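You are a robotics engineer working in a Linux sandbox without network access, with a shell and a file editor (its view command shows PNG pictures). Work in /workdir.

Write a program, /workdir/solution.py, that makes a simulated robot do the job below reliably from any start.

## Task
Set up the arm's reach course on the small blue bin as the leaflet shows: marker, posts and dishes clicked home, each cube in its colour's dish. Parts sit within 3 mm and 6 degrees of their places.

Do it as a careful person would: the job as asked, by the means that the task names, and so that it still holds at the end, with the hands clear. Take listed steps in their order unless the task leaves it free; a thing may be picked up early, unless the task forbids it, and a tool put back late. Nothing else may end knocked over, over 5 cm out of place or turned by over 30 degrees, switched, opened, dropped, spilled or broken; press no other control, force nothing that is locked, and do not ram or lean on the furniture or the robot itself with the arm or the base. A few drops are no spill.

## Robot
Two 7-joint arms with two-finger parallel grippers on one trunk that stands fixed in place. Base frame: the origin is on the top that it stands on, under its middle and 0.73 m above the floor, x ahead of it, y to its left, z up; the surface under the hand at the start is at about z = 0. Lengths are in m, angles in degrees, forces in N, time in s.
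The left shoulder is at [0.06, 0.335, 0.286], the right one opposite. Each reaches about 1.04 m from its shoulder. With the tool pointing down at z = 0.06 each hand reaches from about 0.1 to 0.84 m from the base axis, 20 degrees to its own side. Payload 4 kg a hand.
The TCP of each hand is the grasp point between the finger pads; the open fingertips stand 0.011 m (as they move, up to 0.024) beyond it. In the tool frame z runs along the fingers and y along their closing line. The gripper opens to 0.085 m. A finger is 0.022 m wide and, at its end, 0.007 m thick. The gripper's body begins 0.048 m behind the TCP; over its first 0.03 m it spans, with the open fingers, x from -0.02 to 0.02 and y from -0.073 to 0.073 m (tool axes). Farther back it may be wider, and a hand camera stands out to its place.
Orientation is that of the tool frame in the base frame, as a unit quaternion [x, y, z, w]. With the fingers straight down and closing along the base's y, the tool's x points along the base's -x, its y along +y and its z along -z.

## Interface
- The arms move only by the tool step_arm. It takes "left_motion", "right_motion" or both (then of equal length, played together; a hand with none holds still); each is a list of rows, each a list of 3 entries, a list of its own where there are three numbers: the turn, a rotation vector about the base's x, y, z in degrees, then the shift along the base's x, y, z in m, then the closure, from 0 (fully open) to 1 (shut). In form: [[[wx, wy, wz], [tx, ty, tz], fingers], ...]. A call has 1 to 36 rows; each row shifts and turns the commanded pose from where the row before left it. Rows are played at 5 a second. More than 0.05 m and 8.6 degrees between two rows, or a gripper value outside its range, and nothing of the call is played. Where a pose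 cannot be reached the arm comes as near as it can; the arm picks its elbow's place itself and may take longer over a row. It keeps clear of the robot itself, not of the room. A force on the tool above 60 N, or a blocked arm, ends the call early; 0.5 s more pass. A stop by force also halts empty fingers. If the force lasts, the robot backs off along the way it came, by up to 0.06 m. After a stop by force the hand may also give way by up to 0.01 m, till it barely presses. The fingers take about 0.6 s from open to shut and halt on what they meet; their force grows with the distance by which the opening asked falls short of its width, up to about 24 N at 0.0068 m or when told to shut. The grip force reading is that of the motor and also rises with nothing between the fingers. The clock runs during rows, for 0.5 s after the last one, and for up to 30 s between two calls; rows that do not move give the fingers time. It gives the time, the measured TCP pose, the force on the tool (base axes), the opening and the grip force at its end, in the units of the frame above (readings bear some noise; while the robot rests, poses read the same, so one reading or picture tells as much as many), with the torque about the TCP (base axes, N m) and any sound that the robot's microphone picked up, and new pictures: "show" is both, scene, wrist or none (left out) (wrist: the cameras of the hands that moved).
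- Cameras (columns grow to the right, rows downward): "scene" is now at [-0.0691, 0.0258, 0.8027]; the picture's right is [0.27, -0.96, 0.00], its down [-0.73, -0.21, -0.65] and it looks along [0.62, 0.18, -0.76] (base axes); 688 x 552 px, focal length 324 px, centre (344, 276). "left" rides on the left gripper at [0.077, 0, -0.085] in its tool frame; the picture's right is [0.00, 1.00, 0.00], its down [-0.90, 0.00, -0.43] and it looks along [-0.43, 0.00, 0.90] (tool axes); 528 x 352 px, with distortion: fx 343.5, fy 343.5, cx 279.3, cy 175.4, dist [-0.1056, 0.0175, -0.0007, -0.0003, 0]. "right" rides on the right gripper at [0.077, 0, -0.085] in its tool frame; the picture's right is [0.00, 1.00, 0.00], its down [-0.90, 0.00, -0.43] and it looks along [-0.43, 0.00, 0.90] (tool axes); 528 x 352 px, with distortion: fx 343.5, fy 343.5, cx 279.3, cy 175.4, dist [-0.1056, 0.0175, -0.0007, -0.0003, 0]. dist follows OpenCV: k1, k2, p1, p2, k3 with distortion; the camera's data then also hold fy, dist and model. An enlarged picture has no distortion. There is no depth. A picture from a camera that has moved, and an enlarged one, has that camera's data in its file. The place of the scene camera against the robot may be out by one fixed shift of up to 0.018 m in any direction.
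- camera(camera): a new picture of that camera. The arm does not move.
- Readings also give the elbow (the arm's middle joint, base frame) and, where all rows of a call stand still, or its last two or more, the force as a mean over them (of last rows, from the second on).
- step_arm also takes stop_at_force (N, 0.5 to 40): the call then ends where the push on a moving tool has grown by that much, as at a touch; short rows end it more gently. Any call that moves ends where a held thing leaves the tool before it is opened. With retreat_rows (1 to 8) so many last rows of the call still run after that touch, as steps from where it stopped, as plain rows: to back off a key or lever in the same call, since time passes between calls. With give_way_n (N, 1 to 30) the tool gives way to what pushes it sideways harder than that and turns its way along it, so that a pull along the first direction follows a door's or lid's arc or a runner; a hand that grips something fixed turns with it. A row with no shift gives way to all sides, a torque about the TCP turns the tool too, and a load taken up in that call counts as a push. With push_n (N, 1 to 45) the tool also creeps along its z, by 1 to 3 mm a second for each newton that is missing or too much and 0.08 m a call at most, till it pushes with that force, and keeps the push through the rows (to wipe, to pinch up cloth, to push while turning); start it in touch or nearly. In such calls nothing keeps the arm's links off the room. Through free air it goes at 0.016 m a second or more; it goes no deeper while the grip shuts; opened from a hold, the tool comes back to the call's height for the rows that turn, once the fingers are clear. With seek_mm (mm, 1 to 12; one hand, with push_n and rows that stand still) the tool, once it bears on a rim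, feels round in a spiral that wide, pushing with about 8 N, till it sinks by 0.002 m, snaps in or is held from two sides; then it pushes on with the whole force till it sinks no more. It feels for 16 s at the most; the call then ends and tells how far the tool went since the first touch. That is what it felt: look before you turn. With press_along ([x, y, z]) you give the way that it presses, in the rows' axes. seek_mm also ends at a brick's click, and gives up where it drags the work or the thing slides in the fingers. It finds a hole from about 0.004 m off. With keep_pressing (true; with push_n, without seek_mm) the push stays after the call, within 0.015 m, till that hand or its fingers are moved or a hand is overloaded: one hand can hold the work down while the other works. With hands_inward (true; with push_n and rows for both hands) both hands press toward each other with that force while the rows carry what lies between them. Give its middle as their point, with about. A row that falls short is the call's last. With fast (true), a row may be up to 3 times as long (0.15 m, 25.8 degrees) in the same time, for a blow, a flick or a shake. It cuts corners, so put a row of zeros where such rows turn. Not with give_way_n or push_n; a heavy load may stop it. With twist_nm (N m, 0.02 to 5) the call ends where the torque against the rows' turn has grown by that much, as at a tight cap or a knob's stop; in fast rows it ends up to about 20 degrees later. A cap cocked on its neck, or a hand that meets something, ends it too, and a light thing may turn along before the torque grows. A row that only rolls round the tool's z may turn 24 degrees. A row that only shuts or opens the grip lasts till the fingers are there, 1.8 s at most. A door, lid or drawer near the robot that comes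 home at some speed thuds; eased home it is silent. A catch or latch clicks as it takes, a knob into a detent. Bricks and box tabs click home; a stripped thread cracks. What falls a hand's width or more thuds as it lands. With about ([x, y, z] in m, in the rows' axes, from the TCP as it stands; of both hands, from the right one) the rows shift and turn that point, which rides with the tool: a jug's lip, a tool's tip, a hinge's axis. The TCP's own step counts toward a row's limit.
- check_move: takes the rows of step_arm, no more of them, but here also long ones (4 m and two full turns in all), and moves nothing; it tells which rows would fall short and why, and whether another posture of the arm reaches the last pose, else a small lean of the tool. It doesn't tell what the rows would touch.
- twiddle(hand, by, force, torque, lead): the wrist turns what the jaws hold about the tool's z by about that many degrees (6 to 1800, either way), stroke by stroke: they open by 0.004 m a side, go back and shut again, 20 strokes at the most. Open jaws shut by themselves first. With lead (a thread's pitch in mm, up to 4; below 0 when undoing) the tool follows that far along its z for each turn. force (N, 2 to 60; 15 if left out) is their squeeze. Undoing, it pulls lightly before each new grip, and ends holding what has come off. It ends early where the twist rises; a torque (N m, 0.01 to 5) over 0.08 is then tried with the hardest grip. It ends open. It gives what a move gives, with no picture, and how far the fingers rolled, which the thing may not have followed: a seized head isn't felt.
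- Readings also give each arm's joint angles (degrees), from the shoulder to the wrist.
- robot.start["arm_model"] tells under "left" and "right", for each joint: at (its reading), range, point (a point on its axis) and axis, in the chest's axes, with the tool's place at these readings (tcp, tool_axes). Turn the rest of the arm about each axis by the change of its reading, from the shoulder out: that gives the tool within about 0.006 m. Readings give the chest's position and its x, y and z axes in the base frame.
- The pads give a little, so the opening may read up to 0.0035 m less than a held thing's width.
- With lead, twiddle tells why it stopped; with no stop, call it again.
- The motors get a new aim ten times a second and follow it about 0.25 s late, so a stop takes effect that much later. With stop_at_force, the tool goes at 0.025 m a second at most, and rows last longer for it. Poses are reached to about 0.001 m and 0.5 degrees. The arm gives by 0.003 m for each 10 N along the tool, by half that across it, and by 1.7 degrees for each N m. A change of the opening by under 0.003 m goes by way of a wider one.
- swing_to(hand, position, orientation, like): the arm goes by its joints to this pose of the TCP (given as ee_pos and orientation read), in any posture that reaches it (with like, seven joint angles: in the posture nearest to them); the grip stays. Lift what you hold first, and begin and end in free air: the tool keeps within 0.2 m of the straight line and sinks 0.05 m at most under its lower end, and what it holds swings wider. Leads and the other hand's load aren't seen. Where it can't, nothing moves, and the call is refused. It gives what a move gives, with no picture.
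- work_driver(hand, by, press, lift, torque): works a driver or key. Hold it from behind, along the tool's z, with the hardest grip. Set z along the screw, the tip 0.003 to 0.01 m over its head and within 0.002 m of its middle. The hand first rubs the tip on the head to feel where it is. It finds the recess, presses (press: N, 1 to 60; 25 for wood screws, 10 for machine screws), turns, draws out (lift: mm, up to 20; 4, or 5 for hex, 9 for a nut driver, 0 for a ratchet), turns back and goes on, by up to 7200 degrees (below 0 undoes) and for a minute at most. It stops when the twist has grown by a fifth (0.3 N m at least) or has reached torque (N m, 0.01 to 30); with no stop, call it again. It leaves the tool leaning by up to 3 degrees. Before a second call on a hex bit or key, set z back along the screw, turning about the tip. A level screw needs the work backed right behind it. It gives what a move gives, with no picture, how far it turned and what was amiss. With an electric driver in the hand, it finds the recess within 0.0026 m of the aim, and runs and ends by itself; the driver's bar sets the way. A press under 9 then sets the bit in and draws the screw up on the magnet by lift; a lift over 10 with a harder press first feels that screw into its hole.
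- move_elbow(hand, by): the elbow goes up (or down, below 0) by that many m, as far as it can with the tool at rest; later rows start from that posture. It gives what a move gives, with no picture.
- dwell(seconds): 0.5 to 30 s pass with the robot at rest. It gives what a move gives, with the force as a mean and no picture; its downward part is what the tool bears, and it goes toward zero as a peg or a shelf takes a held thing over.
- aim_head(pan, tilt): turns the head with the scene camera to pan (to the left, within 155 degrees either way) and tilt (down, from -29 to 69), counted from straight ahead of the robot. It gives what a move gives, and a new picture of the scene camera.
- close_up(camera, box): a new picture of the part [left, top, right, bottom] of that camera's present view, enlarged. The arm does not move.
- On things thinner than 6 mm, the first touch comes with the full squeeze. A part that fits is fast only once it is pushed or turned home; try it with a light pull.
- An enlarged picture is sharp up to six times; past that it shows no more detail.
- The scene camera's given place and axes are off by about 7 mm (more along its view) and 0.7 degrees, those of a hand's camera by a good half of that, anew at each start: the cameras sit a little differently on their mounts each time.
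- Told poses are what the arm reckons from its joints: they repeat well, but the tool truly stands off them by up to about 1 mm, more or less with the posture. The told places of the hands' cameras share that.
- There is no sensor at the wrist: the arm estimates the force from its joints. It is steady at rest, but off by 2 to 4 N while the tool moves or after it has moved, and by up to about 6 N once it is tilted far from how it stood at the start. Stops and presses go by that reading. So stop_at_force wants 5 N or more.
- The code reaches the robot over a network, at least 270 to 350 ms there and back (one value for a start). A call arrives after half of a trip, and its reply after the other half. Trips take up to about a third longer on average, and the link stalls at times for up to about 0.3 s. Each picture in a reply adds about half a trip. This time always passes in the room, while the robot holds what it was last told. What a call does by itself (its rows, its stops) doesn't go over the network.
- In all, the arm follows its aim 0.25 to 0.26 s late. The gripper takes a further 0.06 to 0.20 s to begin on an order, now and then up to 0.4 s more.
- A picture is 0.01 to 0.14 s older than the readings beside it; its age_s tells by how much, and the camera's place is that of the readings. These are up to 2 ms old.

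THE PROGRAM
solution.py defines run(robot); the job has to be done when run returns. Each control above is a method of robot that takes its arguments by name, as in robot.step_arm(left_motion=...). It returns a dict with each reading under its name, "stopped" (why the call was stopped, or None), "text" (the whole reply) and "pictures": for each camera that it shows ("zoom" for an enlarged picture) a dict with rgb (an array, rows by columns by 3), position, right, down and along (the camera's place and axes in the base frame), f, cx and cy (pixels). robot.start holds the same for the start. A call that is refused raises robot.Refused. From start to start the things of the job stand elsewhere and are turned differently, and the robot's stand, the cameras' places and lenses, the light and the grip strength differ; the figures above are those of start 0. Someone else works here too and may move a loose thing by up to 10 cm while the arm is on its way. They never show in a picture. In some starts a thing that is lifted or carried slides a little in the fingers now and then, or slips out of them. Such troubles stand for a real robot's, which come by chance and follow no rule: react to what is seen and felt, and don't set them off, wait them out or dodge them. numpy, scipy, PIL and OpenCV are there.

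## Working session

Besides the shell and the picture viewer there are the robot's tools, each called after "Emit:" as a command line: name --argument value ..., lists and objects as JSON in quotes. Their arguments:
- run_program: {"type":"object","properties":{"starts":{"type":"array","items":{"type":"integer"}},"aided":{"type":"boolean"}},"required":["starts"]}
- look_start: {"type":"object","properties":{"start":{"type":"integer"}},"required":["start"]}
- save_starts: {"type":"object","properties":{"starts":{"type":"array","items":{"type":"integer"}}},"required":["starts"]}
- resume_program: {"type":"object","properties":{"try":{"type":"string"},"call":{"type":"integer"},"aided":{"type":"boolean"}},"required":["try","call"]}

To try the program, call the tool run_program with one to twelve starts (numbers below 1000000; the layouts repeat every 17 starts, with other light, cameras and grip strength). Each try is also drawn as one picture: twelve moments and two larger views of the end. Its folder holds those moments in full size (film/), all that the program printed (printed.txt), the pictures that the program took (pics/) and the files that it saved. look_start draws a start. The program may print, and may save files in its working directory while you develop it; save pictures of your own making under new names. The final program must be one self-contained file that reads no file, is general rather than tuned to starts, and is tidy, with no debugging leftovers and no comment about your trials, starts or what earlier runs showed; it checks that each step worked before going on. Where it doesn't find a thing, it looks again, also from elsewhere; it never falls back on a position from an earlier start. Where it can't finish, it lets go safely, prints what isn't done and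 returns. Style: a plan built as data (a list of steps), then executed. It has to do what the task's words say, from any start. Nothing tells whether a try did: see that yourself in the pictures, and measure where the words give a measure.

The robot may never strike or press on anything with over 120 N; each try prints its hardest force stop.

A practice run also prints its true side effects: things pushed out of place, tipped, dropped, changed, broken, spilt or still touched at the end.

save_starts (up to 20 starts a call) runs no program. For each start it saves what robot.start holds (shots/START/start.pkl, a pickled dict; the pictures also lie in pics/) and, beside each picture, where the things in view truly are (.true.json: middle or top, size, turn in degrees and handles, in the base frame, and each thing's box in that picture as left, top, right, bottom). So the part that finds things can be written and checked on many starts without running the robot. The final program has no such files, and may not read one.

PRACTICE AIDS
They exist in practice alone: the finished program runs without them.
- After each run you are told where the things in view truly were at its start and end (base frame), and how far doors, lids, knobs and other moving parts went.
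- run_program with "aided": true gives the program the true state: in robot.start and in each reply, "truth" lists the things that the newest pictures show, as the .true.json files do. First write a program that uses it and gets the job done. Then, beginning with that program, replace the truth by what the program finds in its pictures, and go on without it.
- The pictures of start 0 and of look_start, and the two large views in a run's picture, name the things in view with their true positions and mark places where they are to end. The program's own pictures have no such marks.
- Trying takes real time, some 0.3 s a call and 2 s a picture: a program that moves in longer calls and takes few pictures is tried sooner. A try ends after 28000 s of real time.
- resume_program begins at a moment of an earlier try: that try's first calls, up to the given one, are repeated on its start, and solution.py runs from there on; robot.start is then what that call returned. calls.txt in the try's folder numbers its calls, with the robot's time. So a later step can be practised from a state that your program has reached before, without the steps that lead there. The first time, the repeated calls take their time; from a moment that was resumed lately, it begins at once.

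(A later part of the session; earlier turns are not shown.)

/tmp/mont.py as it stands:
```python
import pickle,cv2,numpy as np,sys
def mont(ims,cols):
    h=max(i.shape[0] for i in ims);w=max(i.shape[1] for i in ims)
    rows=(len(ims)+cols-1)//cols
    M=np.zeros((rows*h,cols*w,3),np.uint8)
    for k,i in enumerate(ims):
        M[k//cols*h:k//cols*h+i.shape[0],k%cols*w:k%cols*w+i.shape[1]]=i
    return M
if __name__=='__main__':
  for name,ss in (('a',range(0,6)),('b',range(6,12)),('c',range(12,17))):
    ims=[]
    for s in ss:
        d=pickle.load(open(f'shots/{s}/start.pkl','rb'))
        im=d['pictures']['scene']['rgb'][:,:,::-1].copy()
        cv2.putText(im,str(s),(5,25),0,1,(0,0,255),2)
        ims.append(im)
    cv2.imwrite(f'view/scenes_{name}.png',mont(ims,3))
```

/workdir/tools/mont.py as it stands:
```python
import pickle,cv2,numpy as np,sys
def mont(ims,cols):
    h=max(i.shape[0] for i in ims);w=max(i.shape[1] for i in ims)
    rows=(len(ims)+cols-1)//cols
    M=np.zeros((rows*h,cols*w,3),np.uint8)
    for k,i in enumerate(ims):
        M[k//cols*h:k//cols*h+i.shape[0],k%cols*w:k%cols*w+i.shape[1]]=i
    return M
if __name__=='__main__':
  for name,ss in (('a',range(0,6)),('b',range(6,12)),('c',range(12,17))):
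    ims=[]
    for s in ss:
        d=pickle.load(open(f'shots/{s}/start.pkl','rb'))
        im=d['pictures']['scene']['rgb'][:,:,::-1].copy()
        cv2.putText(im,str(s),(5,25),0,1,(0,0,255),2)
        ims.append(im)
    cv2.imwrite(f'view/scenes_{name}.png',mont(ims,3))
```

Emit:
run_program --starts '[205,207,209,214,218,217,220,204,211,212,215,206]'

```text
start 205: the program ran to its end; ended at 725 s after 322 calls; force stops 0; side effects: none; picture: runs/020_start205/film.png
truly, at the start (base frame, m): target cube middle [0.931, 0.321, 0.016], turned -72.0 degrees; target cube middle [0.549, 0.492, 0.016], turned -139.0 degrees; target cube middle [0.691, 0.522, 0.016], turned 72.0 degrees; target cube middle [0.58, 0.55, 0.016], turned -89.0 degrees; start marker middle [0.7, 0.039, 0.015], turned -62.0 degrees; target post middle [0.386, 0.339, 0.025], turned -109.0 degrees; target dish middle [0.458, 0.413, 0.012], turned 144.0 degrees; target post middle [0.541, 0.033, 0.038], turned 46.0 degrees; target dish middle [0.843, 0.282, 0.012], turned -119.0 degrees; target post middle [0.416, 0.154, 0.045], turned 46.0 degrees; target dish middle [0.741, 0.434, 0.012], turned 146.0 degrees; target post middle [0.499, 0.073, 0.052], turned 46.0 degrees; target dish middle [0.677, 0.373, 0.012], turned 47.0 degrees; course leaflet middle [0.296, 0.539, 0.133], turned 56.0 degrees; peg plate middle [0.592, 0.228, 0.125], turned 45.0 degrees; small bin lid middle [0.59, 0.23, 0.119], turned 45.0 degrees
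truly, at the end (base frame, m): target cube middle [0.591, 0.16, 0.194], turned -43.0 degrees; target cube middle [0.62, 0.257, 0.209], turned -133.0 degrees; target cube middle [0.525, 0.225, 0.223], turned 47.0 degrees; target cube middle [0.523, 0.289, 0.237], turned -134.0 degrees; start marker middle [0.686, 0.193, 0.136], turned -90.0 degrees; target post middle [0.591, 0.161, 0.146], turned -124.0 degrees; target dish middle [0.591, 0.16, 0.173], turned 145.0 degrees; target post middle [0.62, 0.257, 0.153], turned 18.0 degrees; target dish middle [0.621, 0.257, 0.187], turned -102.0 degrees; target post middle [0.525, 0.225, 0.16], turned 76.0 degrees; target dish middle [0.525, 0.225, 0.201], turned 147.0 degrees; target post middle [0.523, 0.289, 0.167], turned 92.0 degrees; target dish middle [0.523, 0.289, 0.215], turned 94.0 degrees; course leaflet middle [0.296, 0.539, 0.133], turned 56.0 degrees
The course is set up.

start 207: the program ran to its end; ended at 1619 s after 700 calls; force stops 0; side effects: none; picture: runs/020_start207/film.png
truly, at the start (base frame, m): target cube middle [0.376, 0.312, 0.016], turned -13.0 degrees; target cube middle [0.02, 0.136, 0.016], turned 114.0 degrees; target cube middle [0.292, 0.337, 0.016], turned -112.0 degrees; target cube middle [0.09, 0.223, 0.016], turned 173.0 degrees; start marker middle [0.117, -0.18, 0.015], turned -49.0 degrees; target post middle [0.107, -0.117, 0.025], turned 33.0 degrees; target dish middle [0.175, 0.367, 0.012], turned -145.0 degrees; target post middle [0.355, -0.105, 0.038], turned 91.0 degrees; target dish middle [0.462, 0.286, 0.012], turned 92.0 degrees; target post middle [0.181, -0.109, 0.045], turned 91.0 degrees; target dish middle [0.193, 0.268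, 0.012], turned 114.0 degrees; target post middle [0.297, -0.106, 0.052], turned 91.0 degrees; target dish middle [0.366, 0.232, 0.012], turned 84.0 degrees; peg plate middle [0.258, 0.08, 0.125], turned 90.0 degrees; small bin lid middle [0.255, 0.08, 0.119], turned 90.0 degrees; small bin middle [0.255, 0.08, 0.063], turned 90.0 degrees
truly, at the end (base frame, m): target cube middle [0.303, 0.038, 0.194], turned 1.0 degrees; target cube middle [0.258, 0.125, 0.209], turned -1.0 degrees; target cube middle [0.212, 0.035, 0.223], turned 180.0 degrees; target cube middle [0.312, 0.292, 0.016], turned -90.0 degrees; start marker middle [0.348, 0.126, 0.136], turned -18.0 degrees; target post middle [0.303, 0.036, 0.146], turned 33.0 degrees; target dish middle [0.303, 0.036, 0.173], turned -129.0 degrees; target post middle [0.257, 0.126, 0.153], turned 122.0 degrees; target dish middle [0.257, 0.126, 0.187], turned 92.0 degrees; target post middle [0.211, 0.036, 0.16], turned 92.0 degrees; target dish middle [0.211, 0.036, 0.201], turned 115.0 degrees; target post middle [0.165, 0.08, 0.167], turned 64.0 degrees; target dish middle [0.164, 0.08, 0.215], turned -5.0 degrees; wheel roller middle [0.143, -0.597, 0.02], turned 90.0 degrees; wheel roller middle [0.143, -0.649, 0.02], turned 90.0 degrees; power plug middle [0.247, 0.589, 0.008], turned 90.0 degrees
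put in the pink cube: the pink cube cannot be lined up with its place
put in the pink cube: the pink cube cannot be lined up with its place
put in the pink cube: the pink cube cannot be lined up with its place
put in the pink cube: the pink cube cannot be lined up with its place
put in the pink cube: the pink cube cannot be lined up with its place
put in the pink cube: the pink cube cannot be lined up with its place
put in the pink cube: the pink cube cannot be lined up with its place
put in the pink cube: the pink cube cannot be lined up with its place
put in the pink cube: the pink cube cannot be lined up with its place
put in the pink cube: the pink cube cannot be lined up with its place
put in the pink cube: the pink cube cannot be lined up with its place
put in the pink cube: the pink cube cannot be lined up with its place
put in the pink cube: the pink cube cannot be lined up with its place
Not done: pink cube

start 209: the program ran to its end; ended at 831 s after 386 calls; force stops 0; side effects: none; picture: runs/020_start209/film.png
truly, at the start (base frame, m): target cube middle [0.462, 0.452, 0.016], turned -86.0 degrees; target cube middle [0.651, 0.425, 0.016], turned 179.0 degrees; target cube middle [0.866, 0.335, 0.016], turned 77.0 degrees; start marker middle [0.518, 0.004, 0.015], turned 68.0 degrees; target post middle [0.599, -0.018, 0.025], turned -89.0 degrees; target dish middle [0.724, 0.381, 0.012], turned -13.0 degrees; target post middle [0.43, 0.132, 0.038], turned 39.0 degrees; target dish middle [0.755, 0.501, 0.012], turned 17.0 degrees; target post middle [0.321, 0.267, 0.045], turned 39.0 degrees; target dish middle [0.584, 0.483, 0.012], turned -107.0 degrees; target post middle [0.394, 0.177, 0.052], turned 39.0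 degrees; course leaflet middle [0.296, 0.49, 0.133], turned 46.0 degrees
truly, at the end (base frame, m): target cube middle [0.59, 0.16, 0.194], turned -44.0 degrees; target cube middle [0.621, 0.257, 0.209], turned -135.0 degrees; target cube middle [0.525, 0.226, 0.223], turned 136.0 degrees; target cube middle [0.524, 0.29, 0.236], turned 45.0 degrees; start marker middle [0.686, 0.193, 0.136], turned 129.0 degrees; target post middle [0.591, 0.161, 0.146], turned -58.0 degrees; target dish middle [0.591, 0.161, 0.173], turned -57.0 degrees; target post middle [0.621, 0.257, 0.153], turned 24.0 degrees; target dish middle [0.621, 0.257, 0.187], turned 18.0 degrees; target post middle [0.525, 0.226, 0.16], turned 69.0 degrees; target dish middle [0.525, 0.225, 0.201], turned -151.0 degrees; target post middle [0.524, 0.29, 0.167], turned 85.0 degrees; target dish middle [0.524, 0.29, 0.215], turned 19.0 degrees; course leaflet middle [0.307, 0.486, 0.133], turned 47.0 degrees
put in the orange cube: what the fingers took is not the orange cube
put in the orange cube: the orange cube was not found
The course is set up.

start 214: the program ran to its end; ended at 634 s after 300 calls; force stops 0; side effects: none; picture: runs/020_start214/film.png
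truly, at the start (base frame, m): target cube middle [0.788, 0.49, 0.016], turned -87.0 degrees; target cube middle [0.676, 0.476, 0.016], turned 131.0 degrees; target cube middle [0.728, 0.514, 0.016], turned 151.0 degrees; target cube middle [0.517, 0.674, 0.016], turned 0.0 degrees; start marker middle [0.439, 0.032, 0.016], turned 130.0 degrees; target post middle [0.371, 0.103, 0.025], turned -127.0 degrees; target dish middle [0.703, 0.377, 0.012], turned 66.0 degrees; target post middle [0.44, 0.114, 0.038], turned 39.0 degrees; target dish middle [0.606, 0.512, 0.012], turned 145.0 degrees; target post middle [0.332, 0.251, 0.045], turned 39.0 degrees; target dish middle [0.432, 0.552, 0.012], turned 30.0 degrees; target post middle [0.404, 0.16, 0.052], turned 39.0 degrees; target dish middle [0.8, 0.402, 0.012], turned -42.0 degrees; post holder middle [0.404, 0.16, 0.009], turned 39.0 degrees; peg plate middle [0.522, 0.298, 0.125], turned 45.0 degrees; small bin lid middle [0.52, 0.3, 0.119], turned 45.0 degrees
truly, at the end (base frame, m): target cube middle [0.522, 0.234, 0.195], turned -135.0 degrees; target cube middle [0.551, 0.329, 0.209], turned 135.0 degrees; target cube middle [0.457, 0.298, 0.223], turned 45.0 degrees; target cube middle [0.454, 0.364, 0.237], turned -45.0 degrees; start marker middle [0.617, 0.265, 0.136], turned -57.0 degrees; target post middle [0.521, 0.234, 0.146], turned -104.0 degrees; target dish middle [0.521, 0.234, 0.173], turned 75.0 degrees; target post middle [0.552, 0.33, 0.153], turned 81.0 degrees; target dish middle [0.552, 0.33, 0.187], turned 115.0 degrees; target post middle [0.456, 0.299, 0.16], turned 38.0 degrees; target dish middle [0.456, 0.298, 0.201], turned 31.0 degrees; target post middle [0.455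, 0.363, 0.167], turned 97.0 degrees; target dish middle [0.455, 0.363, 0.215], turned 3.0 degrees; course leaflet middle [0.207, 0.597, 0.133], turned 59.0 degrees
The course is set up.

start 218: the program ran to its end; ended at 864 s after 352 calls; force stops 0; side effects: none; picture: runs/020_start218/film.png
truly, at the start (base frame, m): target cube middle [0.597, 0.454, 0.016], turned 78.0 degrees; target cube middle [0.861, 0.377, 0.016], turned -103.0 degrees; start marker middle [0.474, 0.011, 0.016], turned -86.0 degrees; target post middle [0.531, -0.003, 0.007], turned -128.0 degrees; target dish middle [0.715, 0.356, 0.012], turned -153.0 degrees; target post middle [0.431, 0.127, 0.038], turned 37.0 degrees; target dish middle [0.881, 0.268, 0.012], turned 118.0 degrees; target post middle [0.326, 0.266, 0.045], turned 37.0 degrees; target dish middle [0.491, 0.461, 0.012], turned -125.0 degrees; target post middle [0.396, 0.173, 0.052], turned 37.0 degrees; target dish middle [0.774, 0.409, 0.012], turned 51.0 degrees; peg plate middle [0.592, 0.228, 0.125], turned 45.0 degrees; small bin lid middle [0.59, 0.23, 0.119], turned 45.0 degrees; course leaflet middle [0.368, 0.593, 0.133], turned 53.0 degrees; post holder middle [0.396, 0.173, 0.009], turned 37.0 degrees; small bin middle [0.59, 0.23, 0.063], turned 45.0 degrees
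truly, at the end (base frame, m): target cube middle [0.59, 0.162, 0.194], turned -135.0 degrees; target cube middle [0.621, 0.258, 0.209], turned 135.0 degrees; target cube middle [0.525, 0.228, 0.222], turned -135.0 degrees; target cube middle [0.523, 0.291, 0.236], turned 45.0 degrees; start marker middle [0.686, 0.194, 0.136], turned 4.0 degrees; target post middle [0.59, 0.162, 0.146], turned 4.0 degrees; target dish middle [0.59, 0.162, 0.173], turned 177.0 degrees; target post middle [0.621, 0.258, 0.153], turned 7.0 degrees; target dish middle [0.622, 0.258, 0.187], turned 149.0 degrees; target post middle [0.525, 0.227, 0.16], turned 37.0 degrees; target dish middle [0.525, 0.227, 0.201], turned -125.0 degrees; target post middle [0.524, 0.292, 0.167], turned 98.0 degrees; target dish middle [0.524, 0.292, 0.215], turned 68.0 degrees; course leaflet middle [0.368, 0.593, 0.133], turned 53.0 degrees
The course is set up.

start 217: the program ran to its end; ended at 765 s after 344 calls; force stops 0; side effects: none; picture: runs/020_start217/film.png
truly, at the start (base frame, m): target cube middle [0.667, 0.376, 0.016], turned -172.0 degrees; target cube middle [0.71, 0.541, 0.016], turned -86.0 degrees; target cube middle [0.573, 0.558, 0.016], turned 31.0 degrees; start marker middle [0.373, -0.007, 0.015], turned -109.0 degrees; target post middle [0.436, 0.185, 0.025], turned -81.0 degrees; target dish middle [0.879, 0.39, 0.012], turned 116.0 degrees; target post middle [0.482, 0.052, 0.038], turned 47.0 degrees; target dish middle [0.72, 0.433, 0.012], turned 58.0 degrees; target post middle [0.355, 0.171, 0.045], turned 47.0 degrees; target dish middle [0.473, 0.432, 0.012], turned -165.0 degrees; target post middle [0.439, 0.092, 0.052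], turned 47.0 degrees; target dish middle [0.661, 0.486, 0.012], turned -148.0 degrees; course leaflet middle [0.381, 0.566, 0.133], turned 44.0 degrees; post holder middle [0.439, 0.092, 0.009], turned 47.0 degrees; peg plate middle [0.592, 0.228, 0.125], turned 45.0 degrees; small bin lid middle [0.59, 0.23, 0.119], turned 45.0 degrees
truly, at the end (base frame, m): target cube middle [0.588, 0.165, 0.194], turned -136.0 degrees; target cube middle [0.619, 0.261, 0.208], turned -136.0 degrees; target cube middle [0.523, 0.231, 0.222], turned 134.0 degrees; target cube middle [0.523, 0.293, 0.236], turned 44.0 degrees; start marker middle [0.685, 0.196, 0.136], turned -20.0 degrees; target post middle [0.589, 0.164, 0.146], turned -95.0 degrees; target dish middle [0.589, 0.164, 0.173], turned 71.0 degrees; target post middle [0.62, 0.26, 0.153], turned 60.0 degrees; target dish middle [0.62, 0.26, 0.187], turned 27.0 degrees; target post middle [0.524, 0.229, 0.16], turned 106.0 degrees; target dish middle [0.524, 0.229, 0.201], turned -179.0 degrees; target post middle [0.523, 0.293, 0.167], turned 62.0 degrees; target dish middle [0.523, 0.293, 0.215], turned -132.0 degrees; course leaflet middle [0.381, 0.566, 0.133], turned 44.0 degrees
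The course is set up.

start 220: the program ran to its end; ended at 629 s after 294 calls; force stops 0; side effects: none; picture: runs/020_start220/film.png
truly, at the start (base frame, m): target cube middle [0.662, 0.506, 0.016], turned 48.0 degrees; target cube middle [0.822, 0.415, 0.016], turned -5.0 degrees; target cube middle [0.709, 0.46, 0.016], turned -124.0 degrees; start marker middle [0.749, 0.22, 0.015], turned -16.0 degrees; target post middle [0.255, 0.287, 0.025], turned 160.0 degrees; target dish middle [0.61, 0.447, 0.012], turned 35.0 degrees; target post middle [0.486, 0.097, 0.038], turned 39.0 degrees; target dish middle [0.754, 0.367, 0.012], turned -54.0 degrees; target post middle [0.376, 0.232, 0.045], turned 39.0 degrees; target dish middle [0.543, 0.557, 0.012], turned 31.0 degrees; target post middle [0.45, 0.142, 0.052], turned 39.0 degrees; target dish middle [0.67, 0.589, 0.012], turned -29.0 degrees; post holder middle [0.45, 0.142, 0.009], turned 39.0 degrees; peg plate middle [0.522, 0.298, 0.125], turned 45.0 degrees; small bin lid middle [0.52, 0.3, 0.119], turned 45.0 degrees; small bin middle [0.52, 0.3, 0.063], turned 45.0 degrees
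truly, at the end (base frame, m): target cube middle [0.519, 0.234, 0.194], turned 136.0 degrees; target cube middle [0.551, 0.33, 0.209], turned 46.0 degrees; target cube middle [0.455, 0.298, 0.223], turned -44.0 degrees; target cube middle [0.453, 0.362, 0.237], turned -135.0 degrees; start marker middle [0.615, 0.265, 0.136], turned -46.0 degrees; target post middle [0.519, 0.234, 0.146], turned 115.0 degrees; target dish middle [0.519, 0.234, 0.173], turned 36.0 degrees; target post middle [0.55, 0.33, 0.153], turned 54.0 degrees; target dish middle [0.55, 0.33, 0.187], turned -84.0 degrees; target post middle [0.454, 0.298, 0.16], turned 40.0 degrees; target dish middle [0.454, 0.298, 0.201], turned -34.0 degrees; target post middle [0.453, 0.363, 0.167], turned 57.0 degrees; target dish middle [0.453, 0.363, 0.215], turned -103.0 degrees; course leaflet middle [0.204, 0.591, 0.133], turned 46.0 degrees
The course is set up.

start 204: the program ran to its end; ended at 626 s after 289 calls; force stops 0; side effects: none; picture: runs/020_start204/film.png
truly, at the start (base frame, m): target cube middle [0.882, 0.341, 0.016], turned 38.0 degrees; target cube middle [0.541, 0.49, 0.016], turned 64.0 degrees; target cube middle [0.921, 0.282, 0.016], turned -104.0 degrees; target cube middle [0.49, 0.429, 0.016], turned 125.0 degrees; start marker middle [0.436, 0.002, 0.015], turned -75.0 degrees; target post middle [0.599, 0.035, 0.025], turned -118.0 degrees; target dish middle [0.696, 0.479, 0.012], turned -50.0 degrees; target post middle [0.453, 0.102, 0.038], turned 40.0 degrees; target dish middle [0.825, 0.267, 0.012], turned 123.0 degrees; target post middle [0.342, 0.236, 0.045], turned 40.0 degrees; target dish middle [0.603, 0.435, 0.012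], turned -131.0 degrees; target post middle [0.416, 0.147, 0.052], turned 40.0 degrees; target dish middle [0.769, 0.373, 0.012], turned 23.0 degrees; post holder middle [0.416, 0.147, 0.009], turned 40.0 degrees; peg plate middle [0.592, 0.228, 0.125], turned 45.0 degrees; course leaflet middle [0.309, 0.498, 0.133], turned 34.0 degrees
truly, at the end (base frame, m): target cube middle [0.59, 0.165, 0.195], turned 46.0 degrees; target cube middle [0.622, 0.261, 0.209], turned 45.0 degrees; target cube middle [0.525, 0.229, 0.223], turned -134.0 degrees; target cube middle [0.525, 0.294, 0.237], turned 136.0 degrees; start marker middle [0.686, 0.196, 0.136], turned -59.0 degrees; target post middle [0.591, 0.164, 0.146], turned -116.0 degrees; target dish middle [0.591, 0.164, 0.173], turned -94.0 degrees; target post middle [0.621, 0.26, 0.153], turned 41.0 degrees; target dish middle [0.622, 0.26, 0.187], turned 154.0 degrees; target post middle [0.525, 0.229, 0.16], turned 25.0 degrees; target dish middle [0.525, 0.229, 0.201], turned -115.0 degrees; target post middle [0.524, 0.293, 0.167], turned 38.0 degrees; target dish middle [0.524, 0.293, 0.215], turned 53.0 degrees; course leaflet middle [0.309, 0.498, 0.133], turned 34.0 degrees
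The course is set up.

start 211: the program ran to its end; ended at 655 s after 322 calls; force stops 0; side effects: none; picture: runs/020_start211/film.png
truly, at the start (base frame, m): target cube middle [0.809, 0.404, 0.016], turned -122.0 degrees; target cube middle [0.575, 0.67, 0.016], turned -175.0 degrees; target cube middle [0.635, 0.571, 0.016], turned -28.0 degrees; target cube middle [0.653, 0.372, 0.016], turned -49.0 degrees; start marker middle [0.192, 0.17, 0.015], turned -177.0 degrees; target post middle [0.329, 0.433, 0.025], turned -43.0 degrees; target dish middle [0.715, 0.342, 0.012], turned 52.0 degrees; target post middle [0.447, 0.16, 0.038], turned 45.0 degrees; target dish middle [0.812, 0.294, 0.012], turned -13.0 degrees; target post middle [0.324, 0.283, 0.045], turned 45.0 degrees; target dish middle [0.657, 0.474, 0.012], turned 140.0 degrees; target post middle [0.406, 0.201, 0.052], turned 45.0 degrees; target dish middle [0.538, 0.56, 0.012], turned -47.0 degrees; course leaflet middle [0.251, 0.606, 0.133], turned 59.0 degrees; peg plate middle [0.522, 0.298, 0.125], turned 45.0 degrees; small bin lid middle [0.52, 0.301, 0.119], turned 45.0 degrees
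truly, at the end (base frame, m): target cube middle [0.519, 0.237, 0.194], turned -134.0 degrees; target cube middle [0.551, 0.332, 0.209], turned 136.0 degrees; target cube middle [0.455, 0.302, 0.223], turned -44.0 degrees; target cube middle [0.455, 0.366, 0.237], turned 45.0 degrees; start marker middle [0.616, 0.268, 0.137], turned 168.0 degrees; target post middle [0.52, 0.236, 0.146], turned -58.0 degrees; target dish middle [0.52, 0.236, 0.173], turned 8.0 degrees; target post middle [0.551, 0.332, 0.153], turned 60.0 degrees; target dish middle [0.551, 0.332, 0.187], turned -42.0 degrees; target post middle [0.455, 0.301, 0.16], turned 46.0 degrees; target dish middle [0.454, 0.301, 0.201], turned 95.0 degrees; target post middle [0.454, 0.365, 0.167], turned 76.0 degrees; target dish middle [0.455, 0.365, 0.215], turned -77.0 degrees; course leaflet middle [0.251, 0.606, 0.133], turned 59.0 degrees
The course is set up.

start 212: the program ran to its end; ended at 619 s after 294 calls; force stops 0; side effects: none; picture: runs/020_start212/film.png
truly, at the start (base frame, m): target cube middle [0.861, 0.379, 0.016], turned 134.0 degrees; target cube middle [0.661, 0.48, 0.016], turned -68.0 degrees; target cube middle [0.759, 0.435, 0.016], turned 72.0 degrees; target cube middle [0.614, 0.424, 0.016], turned 127.0 degrees; start marker middle [0.395, 0.201, 0.015], turned -32.0 degrees; target post middle [0.386, 0.331, 0.025], turned 0.0 degrees; target dish middle [0.718, 0.515, 0.012], turned -46.0 degrees; target post middle [0.473, 0.003, 0.038], turned 60.0 degrees; target dish middle [0.82, 0.228, 0.012], turned 66.0 degrees; target post middle [0.323, 0.091, 0.045], turned 60.0 degrees; target dish middle [0.687, 0.391, 0.012],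 turned -82.0 degrees; target post middle [0.423, 0.032, 0.052], turned 60.0 degrees; target dish middle [0.788, 0.358, 0.012], turned 69.0 degrees; course leaflet middle [0.355, 0.592, 0.133], turned 54.0 degrees; post holder middle [0.423, 0.032, 0.009], turned 60.0 degrees; peg plate middle [0.592, 0.228, 0.125], turned 45.0 degrees
truly, at the end (base frame, m): target cube middle [0.591, 0.165, 0.194], turned 135.0 degrees; target cube middle [0.62, 0.259, 0.209], turned -134.0 degrees; target cube middle [0.524, 0.228, 0.223], turned 44.0 degrees; target cube middle [0.521, 0.292, 0.237], turned -135.0 degrees; start marker middle [0.685, 0.195, 0.136], turned -61.0 degrees; target post middle [0.589, 0.163, 0.146], turned 2.0 degrees; target dish middle [0.589, 0.163, 0.173], turned -89.0 degrees; target post middle [0.62, 0.26, 0.153], turned 75.0 degrees; target dish middle [0.621, 0.26, 0.187], turned 52.0 degrees; target post middle [0.524, 0.228, 0.16], turned 60.0 degrees; target dish middle [0.524, 0.228, 0.201], turned -128.0 degrees; target post middle [0.523, 0.292, 0.167], turned 105.0 degrees; target dish middle [0.523, 0.292, 0.215], turned 26.0 degrees; course leaflet middle [0.355, 0.592, 0.133], turned 54.0 degrees
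The course is set up.

start 215: the program ran to its end; ended at 611 s after 290 calls; force stops 0; side effects: none; picture: runs/020_start215/film.png
truly, at the start (base frame, m): target cube middle [0.895, 0.276, 0.016], turned -130.0 degrees; target cube middle [0.572, 0.476, 0.016], turned -172.0 degrees; target cube middle [0.838, 0.38, 0.016], turned 118.0 degrees; target cube middle [0.694, 0.53, 0.016], turned 137.0 degrees; start marker middle [0.254, 0.291, 0.015], turned -133.0 degrees; target post middle [0.432, 0.386, 0.025], turned -156.0 degrees; target dish middle [0.733, 0.418, 0.012], turned 38.0 degrees; target post middle [0.447, 0.102, 0.038], turned 35.0 degrees; target dish middle [0.809, 0.269, 0.012], turned 131.0 degrees; target post middle [0.347, 0.244, 0.045], turned 35.0 degrees; target dish middle [0.631, 0.433, 0.012], turned 155.0 degrees; target post middle [0.414, 0.149, 0.052], turned 35.0 degrees; target dish middle [0.735, 0.307, 0.012], turned 49.0 degrees; post holder middle [0.414, 0.149, 0.009], turned 35.0 degrees; peg plate middle [0.592, 0.228, 0.125], turned 45.0 degrees; small bin lid middle [0.59, 0.23, 0.119], turned 45.0 degrees
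truly, at the end (base frame, m): target cube middle [0.59, 0.164, 0.194], turned -135.0 degrees; target cube middle [0.62, 0.261, 0.209], turned 45.0 degrees; target cube middle [0.524, 0.229, 0.223], turned 135.0 degrees; target cube middle [0.524, 0.292, 0.237], turned 135.0 degrees; start marker middle [0.686, 0.195, 0.136], turned -74.0 degrees; target post middle [0.59, 0.163, 0.146], turned -156.0 degrees; target dish middle [0.59, 0.163, 0.173], turned 8.0 degrees; target post middle [0.621, 0.26, 0.153], turned 36.0 degrees; target dish middle [0.621, 0.26, 0.187], turned 145.0 degrees; target post middle [0.525, 0.228, 0.16], turned 20.0 degrees; target dish middle [0.525, 0.228, 0.201], turned 110.0 degrees; target post middle [0.524, 0.292, 0.167], turned 35.0 degrees; target dish middle [0.524, 0.292, 0.215], turned 49.0 degrees; course leaflet middle [0.362, 0.568, 0.133], turned 30.0 degrees
The course is set up.

start 206: the program ran to its end; ended at 629 s after 299 calls; force stops 0; side effects: none; picture: runs/020_start206/film.png
truly, at the start (base frame, m): target cube middle [0.891, 0.313, 0.016], turned -115.0 degrees; target cube middle [0.536, 0.556, 0.016], turned 5.0 degrees; target cube middle [0.855, 0.366, 0.016], turned -77.0 degrees; target cube middle [0.748, 0.446, 0.016], turned 92.0 degrees; start marker middle [0.41, 0.038, 0.015], turned -32.0 degrees; target post middle [0.484, -0.005, 0.025], turned -101.0 degrees; target dish middle [0.666, 0.388, 0.012], turned 14.0 degrees; target post middle [0.5, 0.083, 0.038], turned 40.0 degrees; target dish middle [0.837, 0.26, 0.012], turned 74.0 degrees; target post middle [0.388, 0.217, 0.045], turned 40.0 degrees; target dish middle [0.596, 0.51, 0.012], turned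 11.0 degrees; target post middle [0.462, 0.128, 0.052], turned 40.0 degrees; target dish middle [0.773, 0.335, 0.012], turned -164.0 degrees; course leaflet middle [0.332, 0.585, 0.133], turned 37.0 degrees; post holder middle [0.462, 0.128, 0.009], turned 40.0 degrees; peg plate middle [0.592, 0.228, 0.125], turned 45.0 degrees
truly, at the end (base frame, m): target cube middle [0.59, 0.164, 0.194], turned -135.0 degrees; target cube middle [0.621, 0.26, 0.209], turned -45.0 degrees; target cube middle [0.524, 0.229, 0.222], turned -135.0 degrees; target cube middle [0.523, 0.293, 0.237], turned 45.0 degrees; start marker middle [0.686, 0.196, 0.136], turned 28.0 degrees; target post middle [0.59, 0.164, 0.146], turned -70.0 degrees; target dish middle [0.59, 0.164, 0.173], turned 30.0 degrees; target post middle [0.621, 0.261, 0.153], turned 56.0 degrees; target dish middle [0.621, 0.26, 0.187], turned 105.0 degrees; target post middle [0.525, 0.229, 0.16], turned 41.0 degrees; target dish middle [0.525, 0.229, 0.201], turned -33.0 degrees; target post middle [0.524, 0.294, 0.167], turned 56.0 degrees; target dish middle [0.524, 0.294, 0.215], turned 121.0 degrees; course leaflet middle [0.332, 0.585, 0.133], turned 37.0 degrees
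The course is set up.
```

```bash
cd /workdir; cat tools/lastpics.py; ls runs/020_start207 | head; ls runs/020_start207/pics | wc -l; python3 tools/lastpics.py view/last.png 020
```

```text
"""last wrist picture of each try of a run: lastpics.py out RUN..."""
import sys,glob,cv2,numpy as np
sys.path.insert(0,'/workdir/tools')
from mont import mont
ims=[]
for run in sys.argv[2:]:
    for d in sorted(glob.glob(f'/workdir/runs/{run}_*')):
        f=sorted(p for p in glob.glob(d+'/pics/*.png') if 'left' in p or 'right' in p)[-1]
        im=cv2.imread(f); cv2.putText(im,d.split('/')[-1],(3,14),0,0.5,(0,0,255),1); ims.append(im)
cv2.imwrite(sys.argv[1],mont(ims,2))
calls.txt
film
film.png
pics
printed.txt
solution.py
430
```

View /workdir/runs/020_start207/film.png

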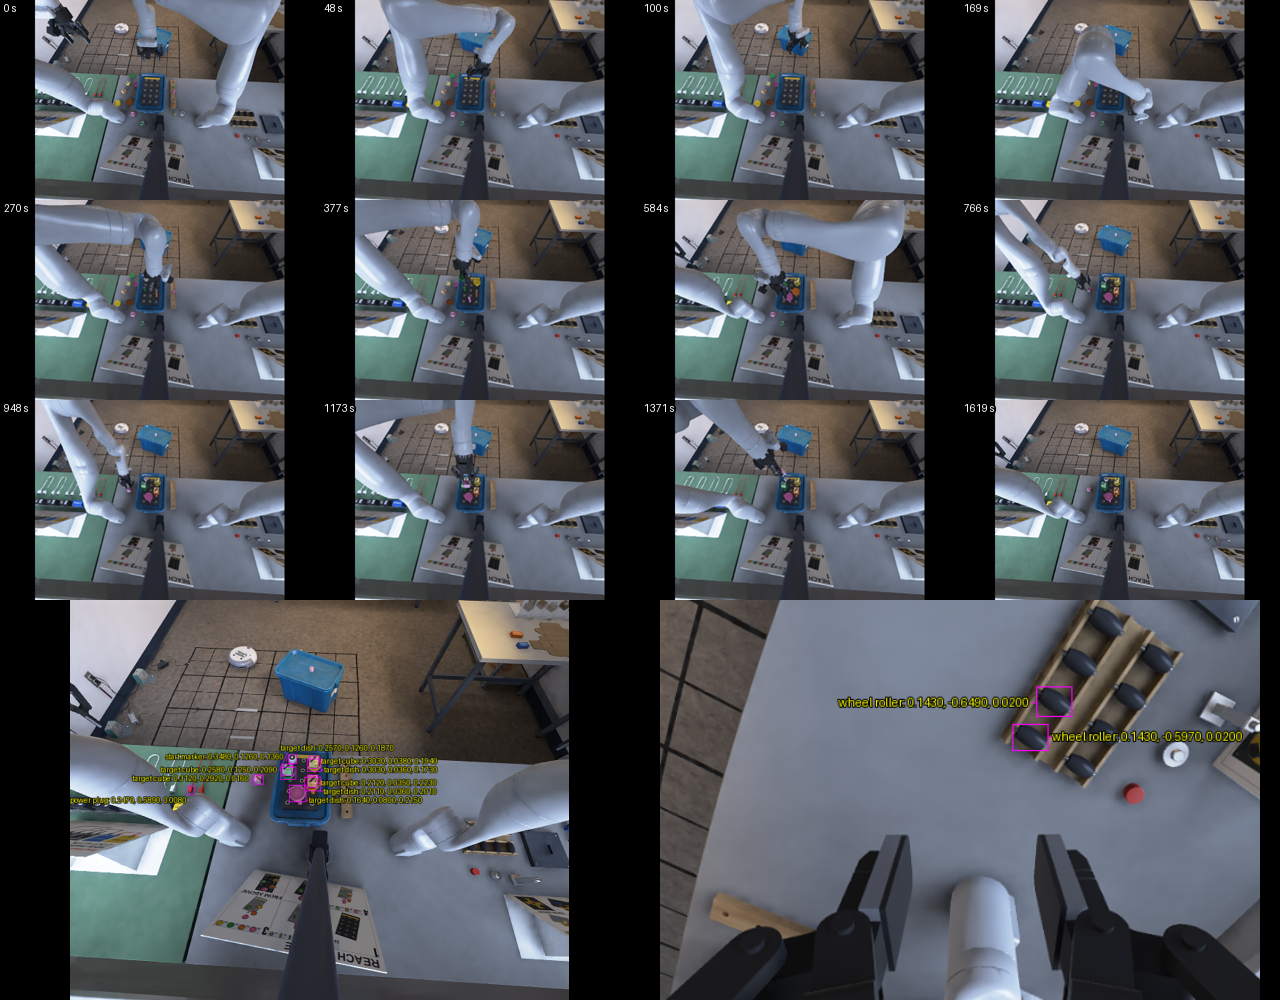

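```bash
cd /workdir; sed -n '352,420p' runs/020_start207/calls.txt | cut -c1-220; ls runs/020_start207/pics | sed -n '200,260p' | tr '\n' ' '
```

```text
352 826.5 s swing_to
353 826.9 s camera
354 831.1 s step_arm
355 831.5 s camera
356 833.6 s step_arm
357 835.7 s step_arm
358 836.0 s camera
359 838.8 s step_arm
360 840.9 s swing_to
361 843.0 s swing_to
362 843.5 s camera
363 848.1 s swing_to
364 848.5 s camera
365 853.3 s swing_to
366 853.7 s camera
367 858.3 s swing_to
368 858.7 s camera
369 863.4 s swing_to
370 863.7 s camera
371 868.3 s swing_to
372 868.7 s camera
373 871.6 s step_arm
374 874.3 s step_arm
375 877.8 s swing_to
376 882.4 s step_arm
377 884.8 s step_arm
378 886.5 s step_arm
379 889.0 s step_arm
380 890.5 s step_arm
381 891.6 s swing_to
382 892.0 s camera
383 896.1 s step_arm
384 896.5 s camera
385 898.8 s step_arm
386 900.3 s step_arm
387 900.7 s camera
388 903.2 s step_arm
389 905.7 s swing_to
390 907.5 s swing_to
391 907.8 s camera
392 912.4 s swing_to
393 912.8 s camera
394 917.5 s swing_to
395 917.9 s camera
396 922.7 s swing_to
397 923.1 s camera
398 927.8 s swing_to
399 928.2 s camera
400 932.8 s swing_to
401 933.2 s camera
402 936.4 s step_arm
403 939.1 s step_arm
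404 942.7 s swing_to
405 947.5 s step_arm
406 948.8 s step_arm
407 951.2 s step_arm
408 952.7 s step_arm
409 953.9 s swing_to
410 954.2 s camera
411 958.5 s step_arm
412 959.0 s camera
413 961.1 s step_arm
414 962.6 s step_arm
415 963.0 s camera
416 965.8 s step_arm
417 968.0 s swing_to
418 970.2 s swing_to
419 970.7 s camera
420 975.3 s swing_to
381_left.png 383_left.json 383_left.png 385_left.json 385_left.png 387_left.json 387_left.png 389_left.json 389_left.png 391_left.json 391_left.png 402_left.json 402_left.png 404_left.json 404_left.png 407_left.json 407_left.png 411_left.json 411_left.png 413_left.json 413_left.png 416_left.json 416_left.png 418_left.json 418_left.png 420_left.json 420_left.png 422_left.json 422_left.png 432_left.json 432_left.png 434_left.json 434_left.png 438_left.json 438_left.png 442_left.json 442_left.png 444_left.json 444_left.png 446_left.json 446_left.png 448_left.json 448_left.png 450_left.json 450_left.png 452_left.json 452_left.png 462_left.json 462_left.png 464_left.json 464_left.png 467_left.json 467_left.png 471_left.json 471_left.png 473_left.json 473_left.png 475_left.json 475_left.png 477_left.json 477_left.png 
```

View /workdir/view/last.png

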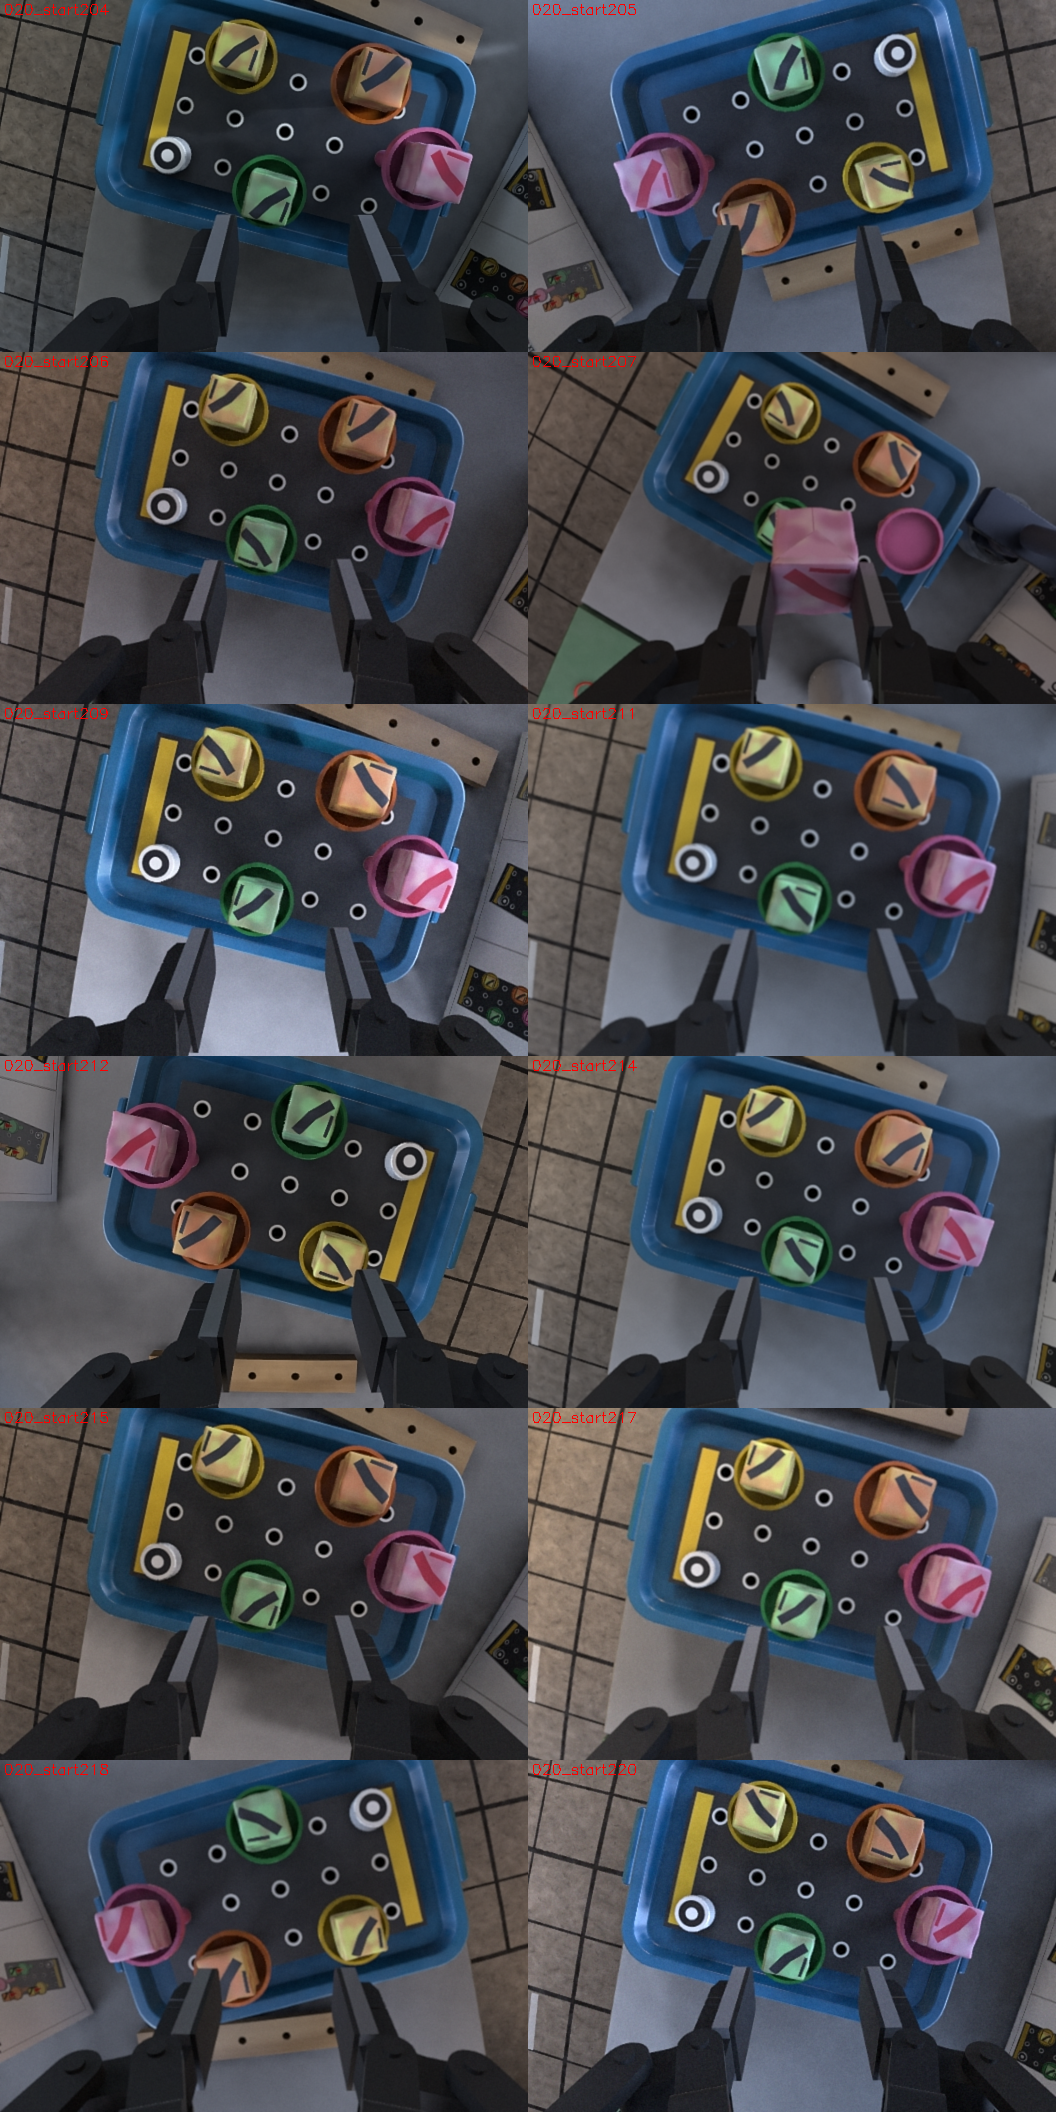

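```bash
cd /workdir; python3 - <<'EOF'
import sys,glob,cv2
sys.path.insert(0,'tools')
from mont import mont
fs=sorted(glob.glob('runs/020_start207/pics/*.png'))
names=[f.split('/')[-1] for f in fs]
i=names.index('383_left.png')
ims=[]
for f in fs[i-3:i+5]:
    im=cv2.imread(f); cv2.putText(im,f.split('/')[-1],(3,14),0,0.5,(0,0,255),1); ims.append(im)
cv2.imwrite('view/a.png',mont(ims,2))
EOF
```

```text
(no output)
```

View /workdir/view/a.png

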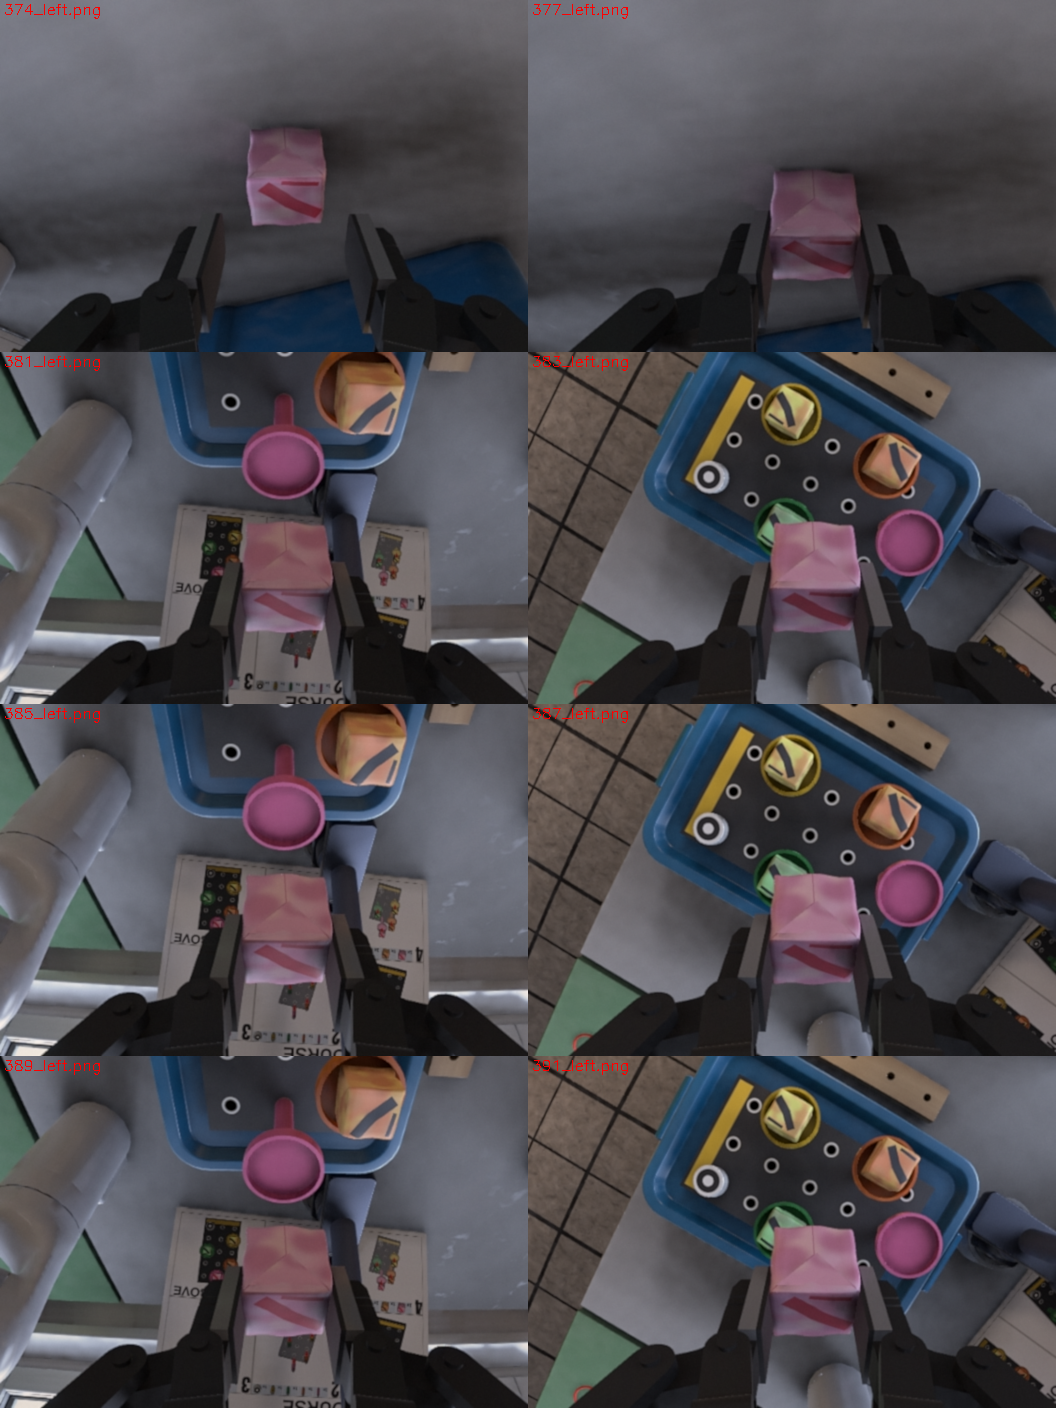

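```bash
cd /workdir; python3 - <<'EOF'
import sys,glob,cv2
sys.path.insert(0,'tools')
from mont import mont
fs=sorted(glob.glob('runs/020_start209/pics/*.png'))
print(len(fs))
ims=[]
for f in fs[-62:-14]:
    im=cv2.resize(cv2.imread(f),(264,176),interpolation=cv2.INTER_AREA); cv2.putText(im,f.split('/')[-1],(3,14),0,0.5,(0,0,255),1); ims.append(im)
cv2.imwrite('view/a.png',mont(ims,6))
EOF
```

```text
132
```

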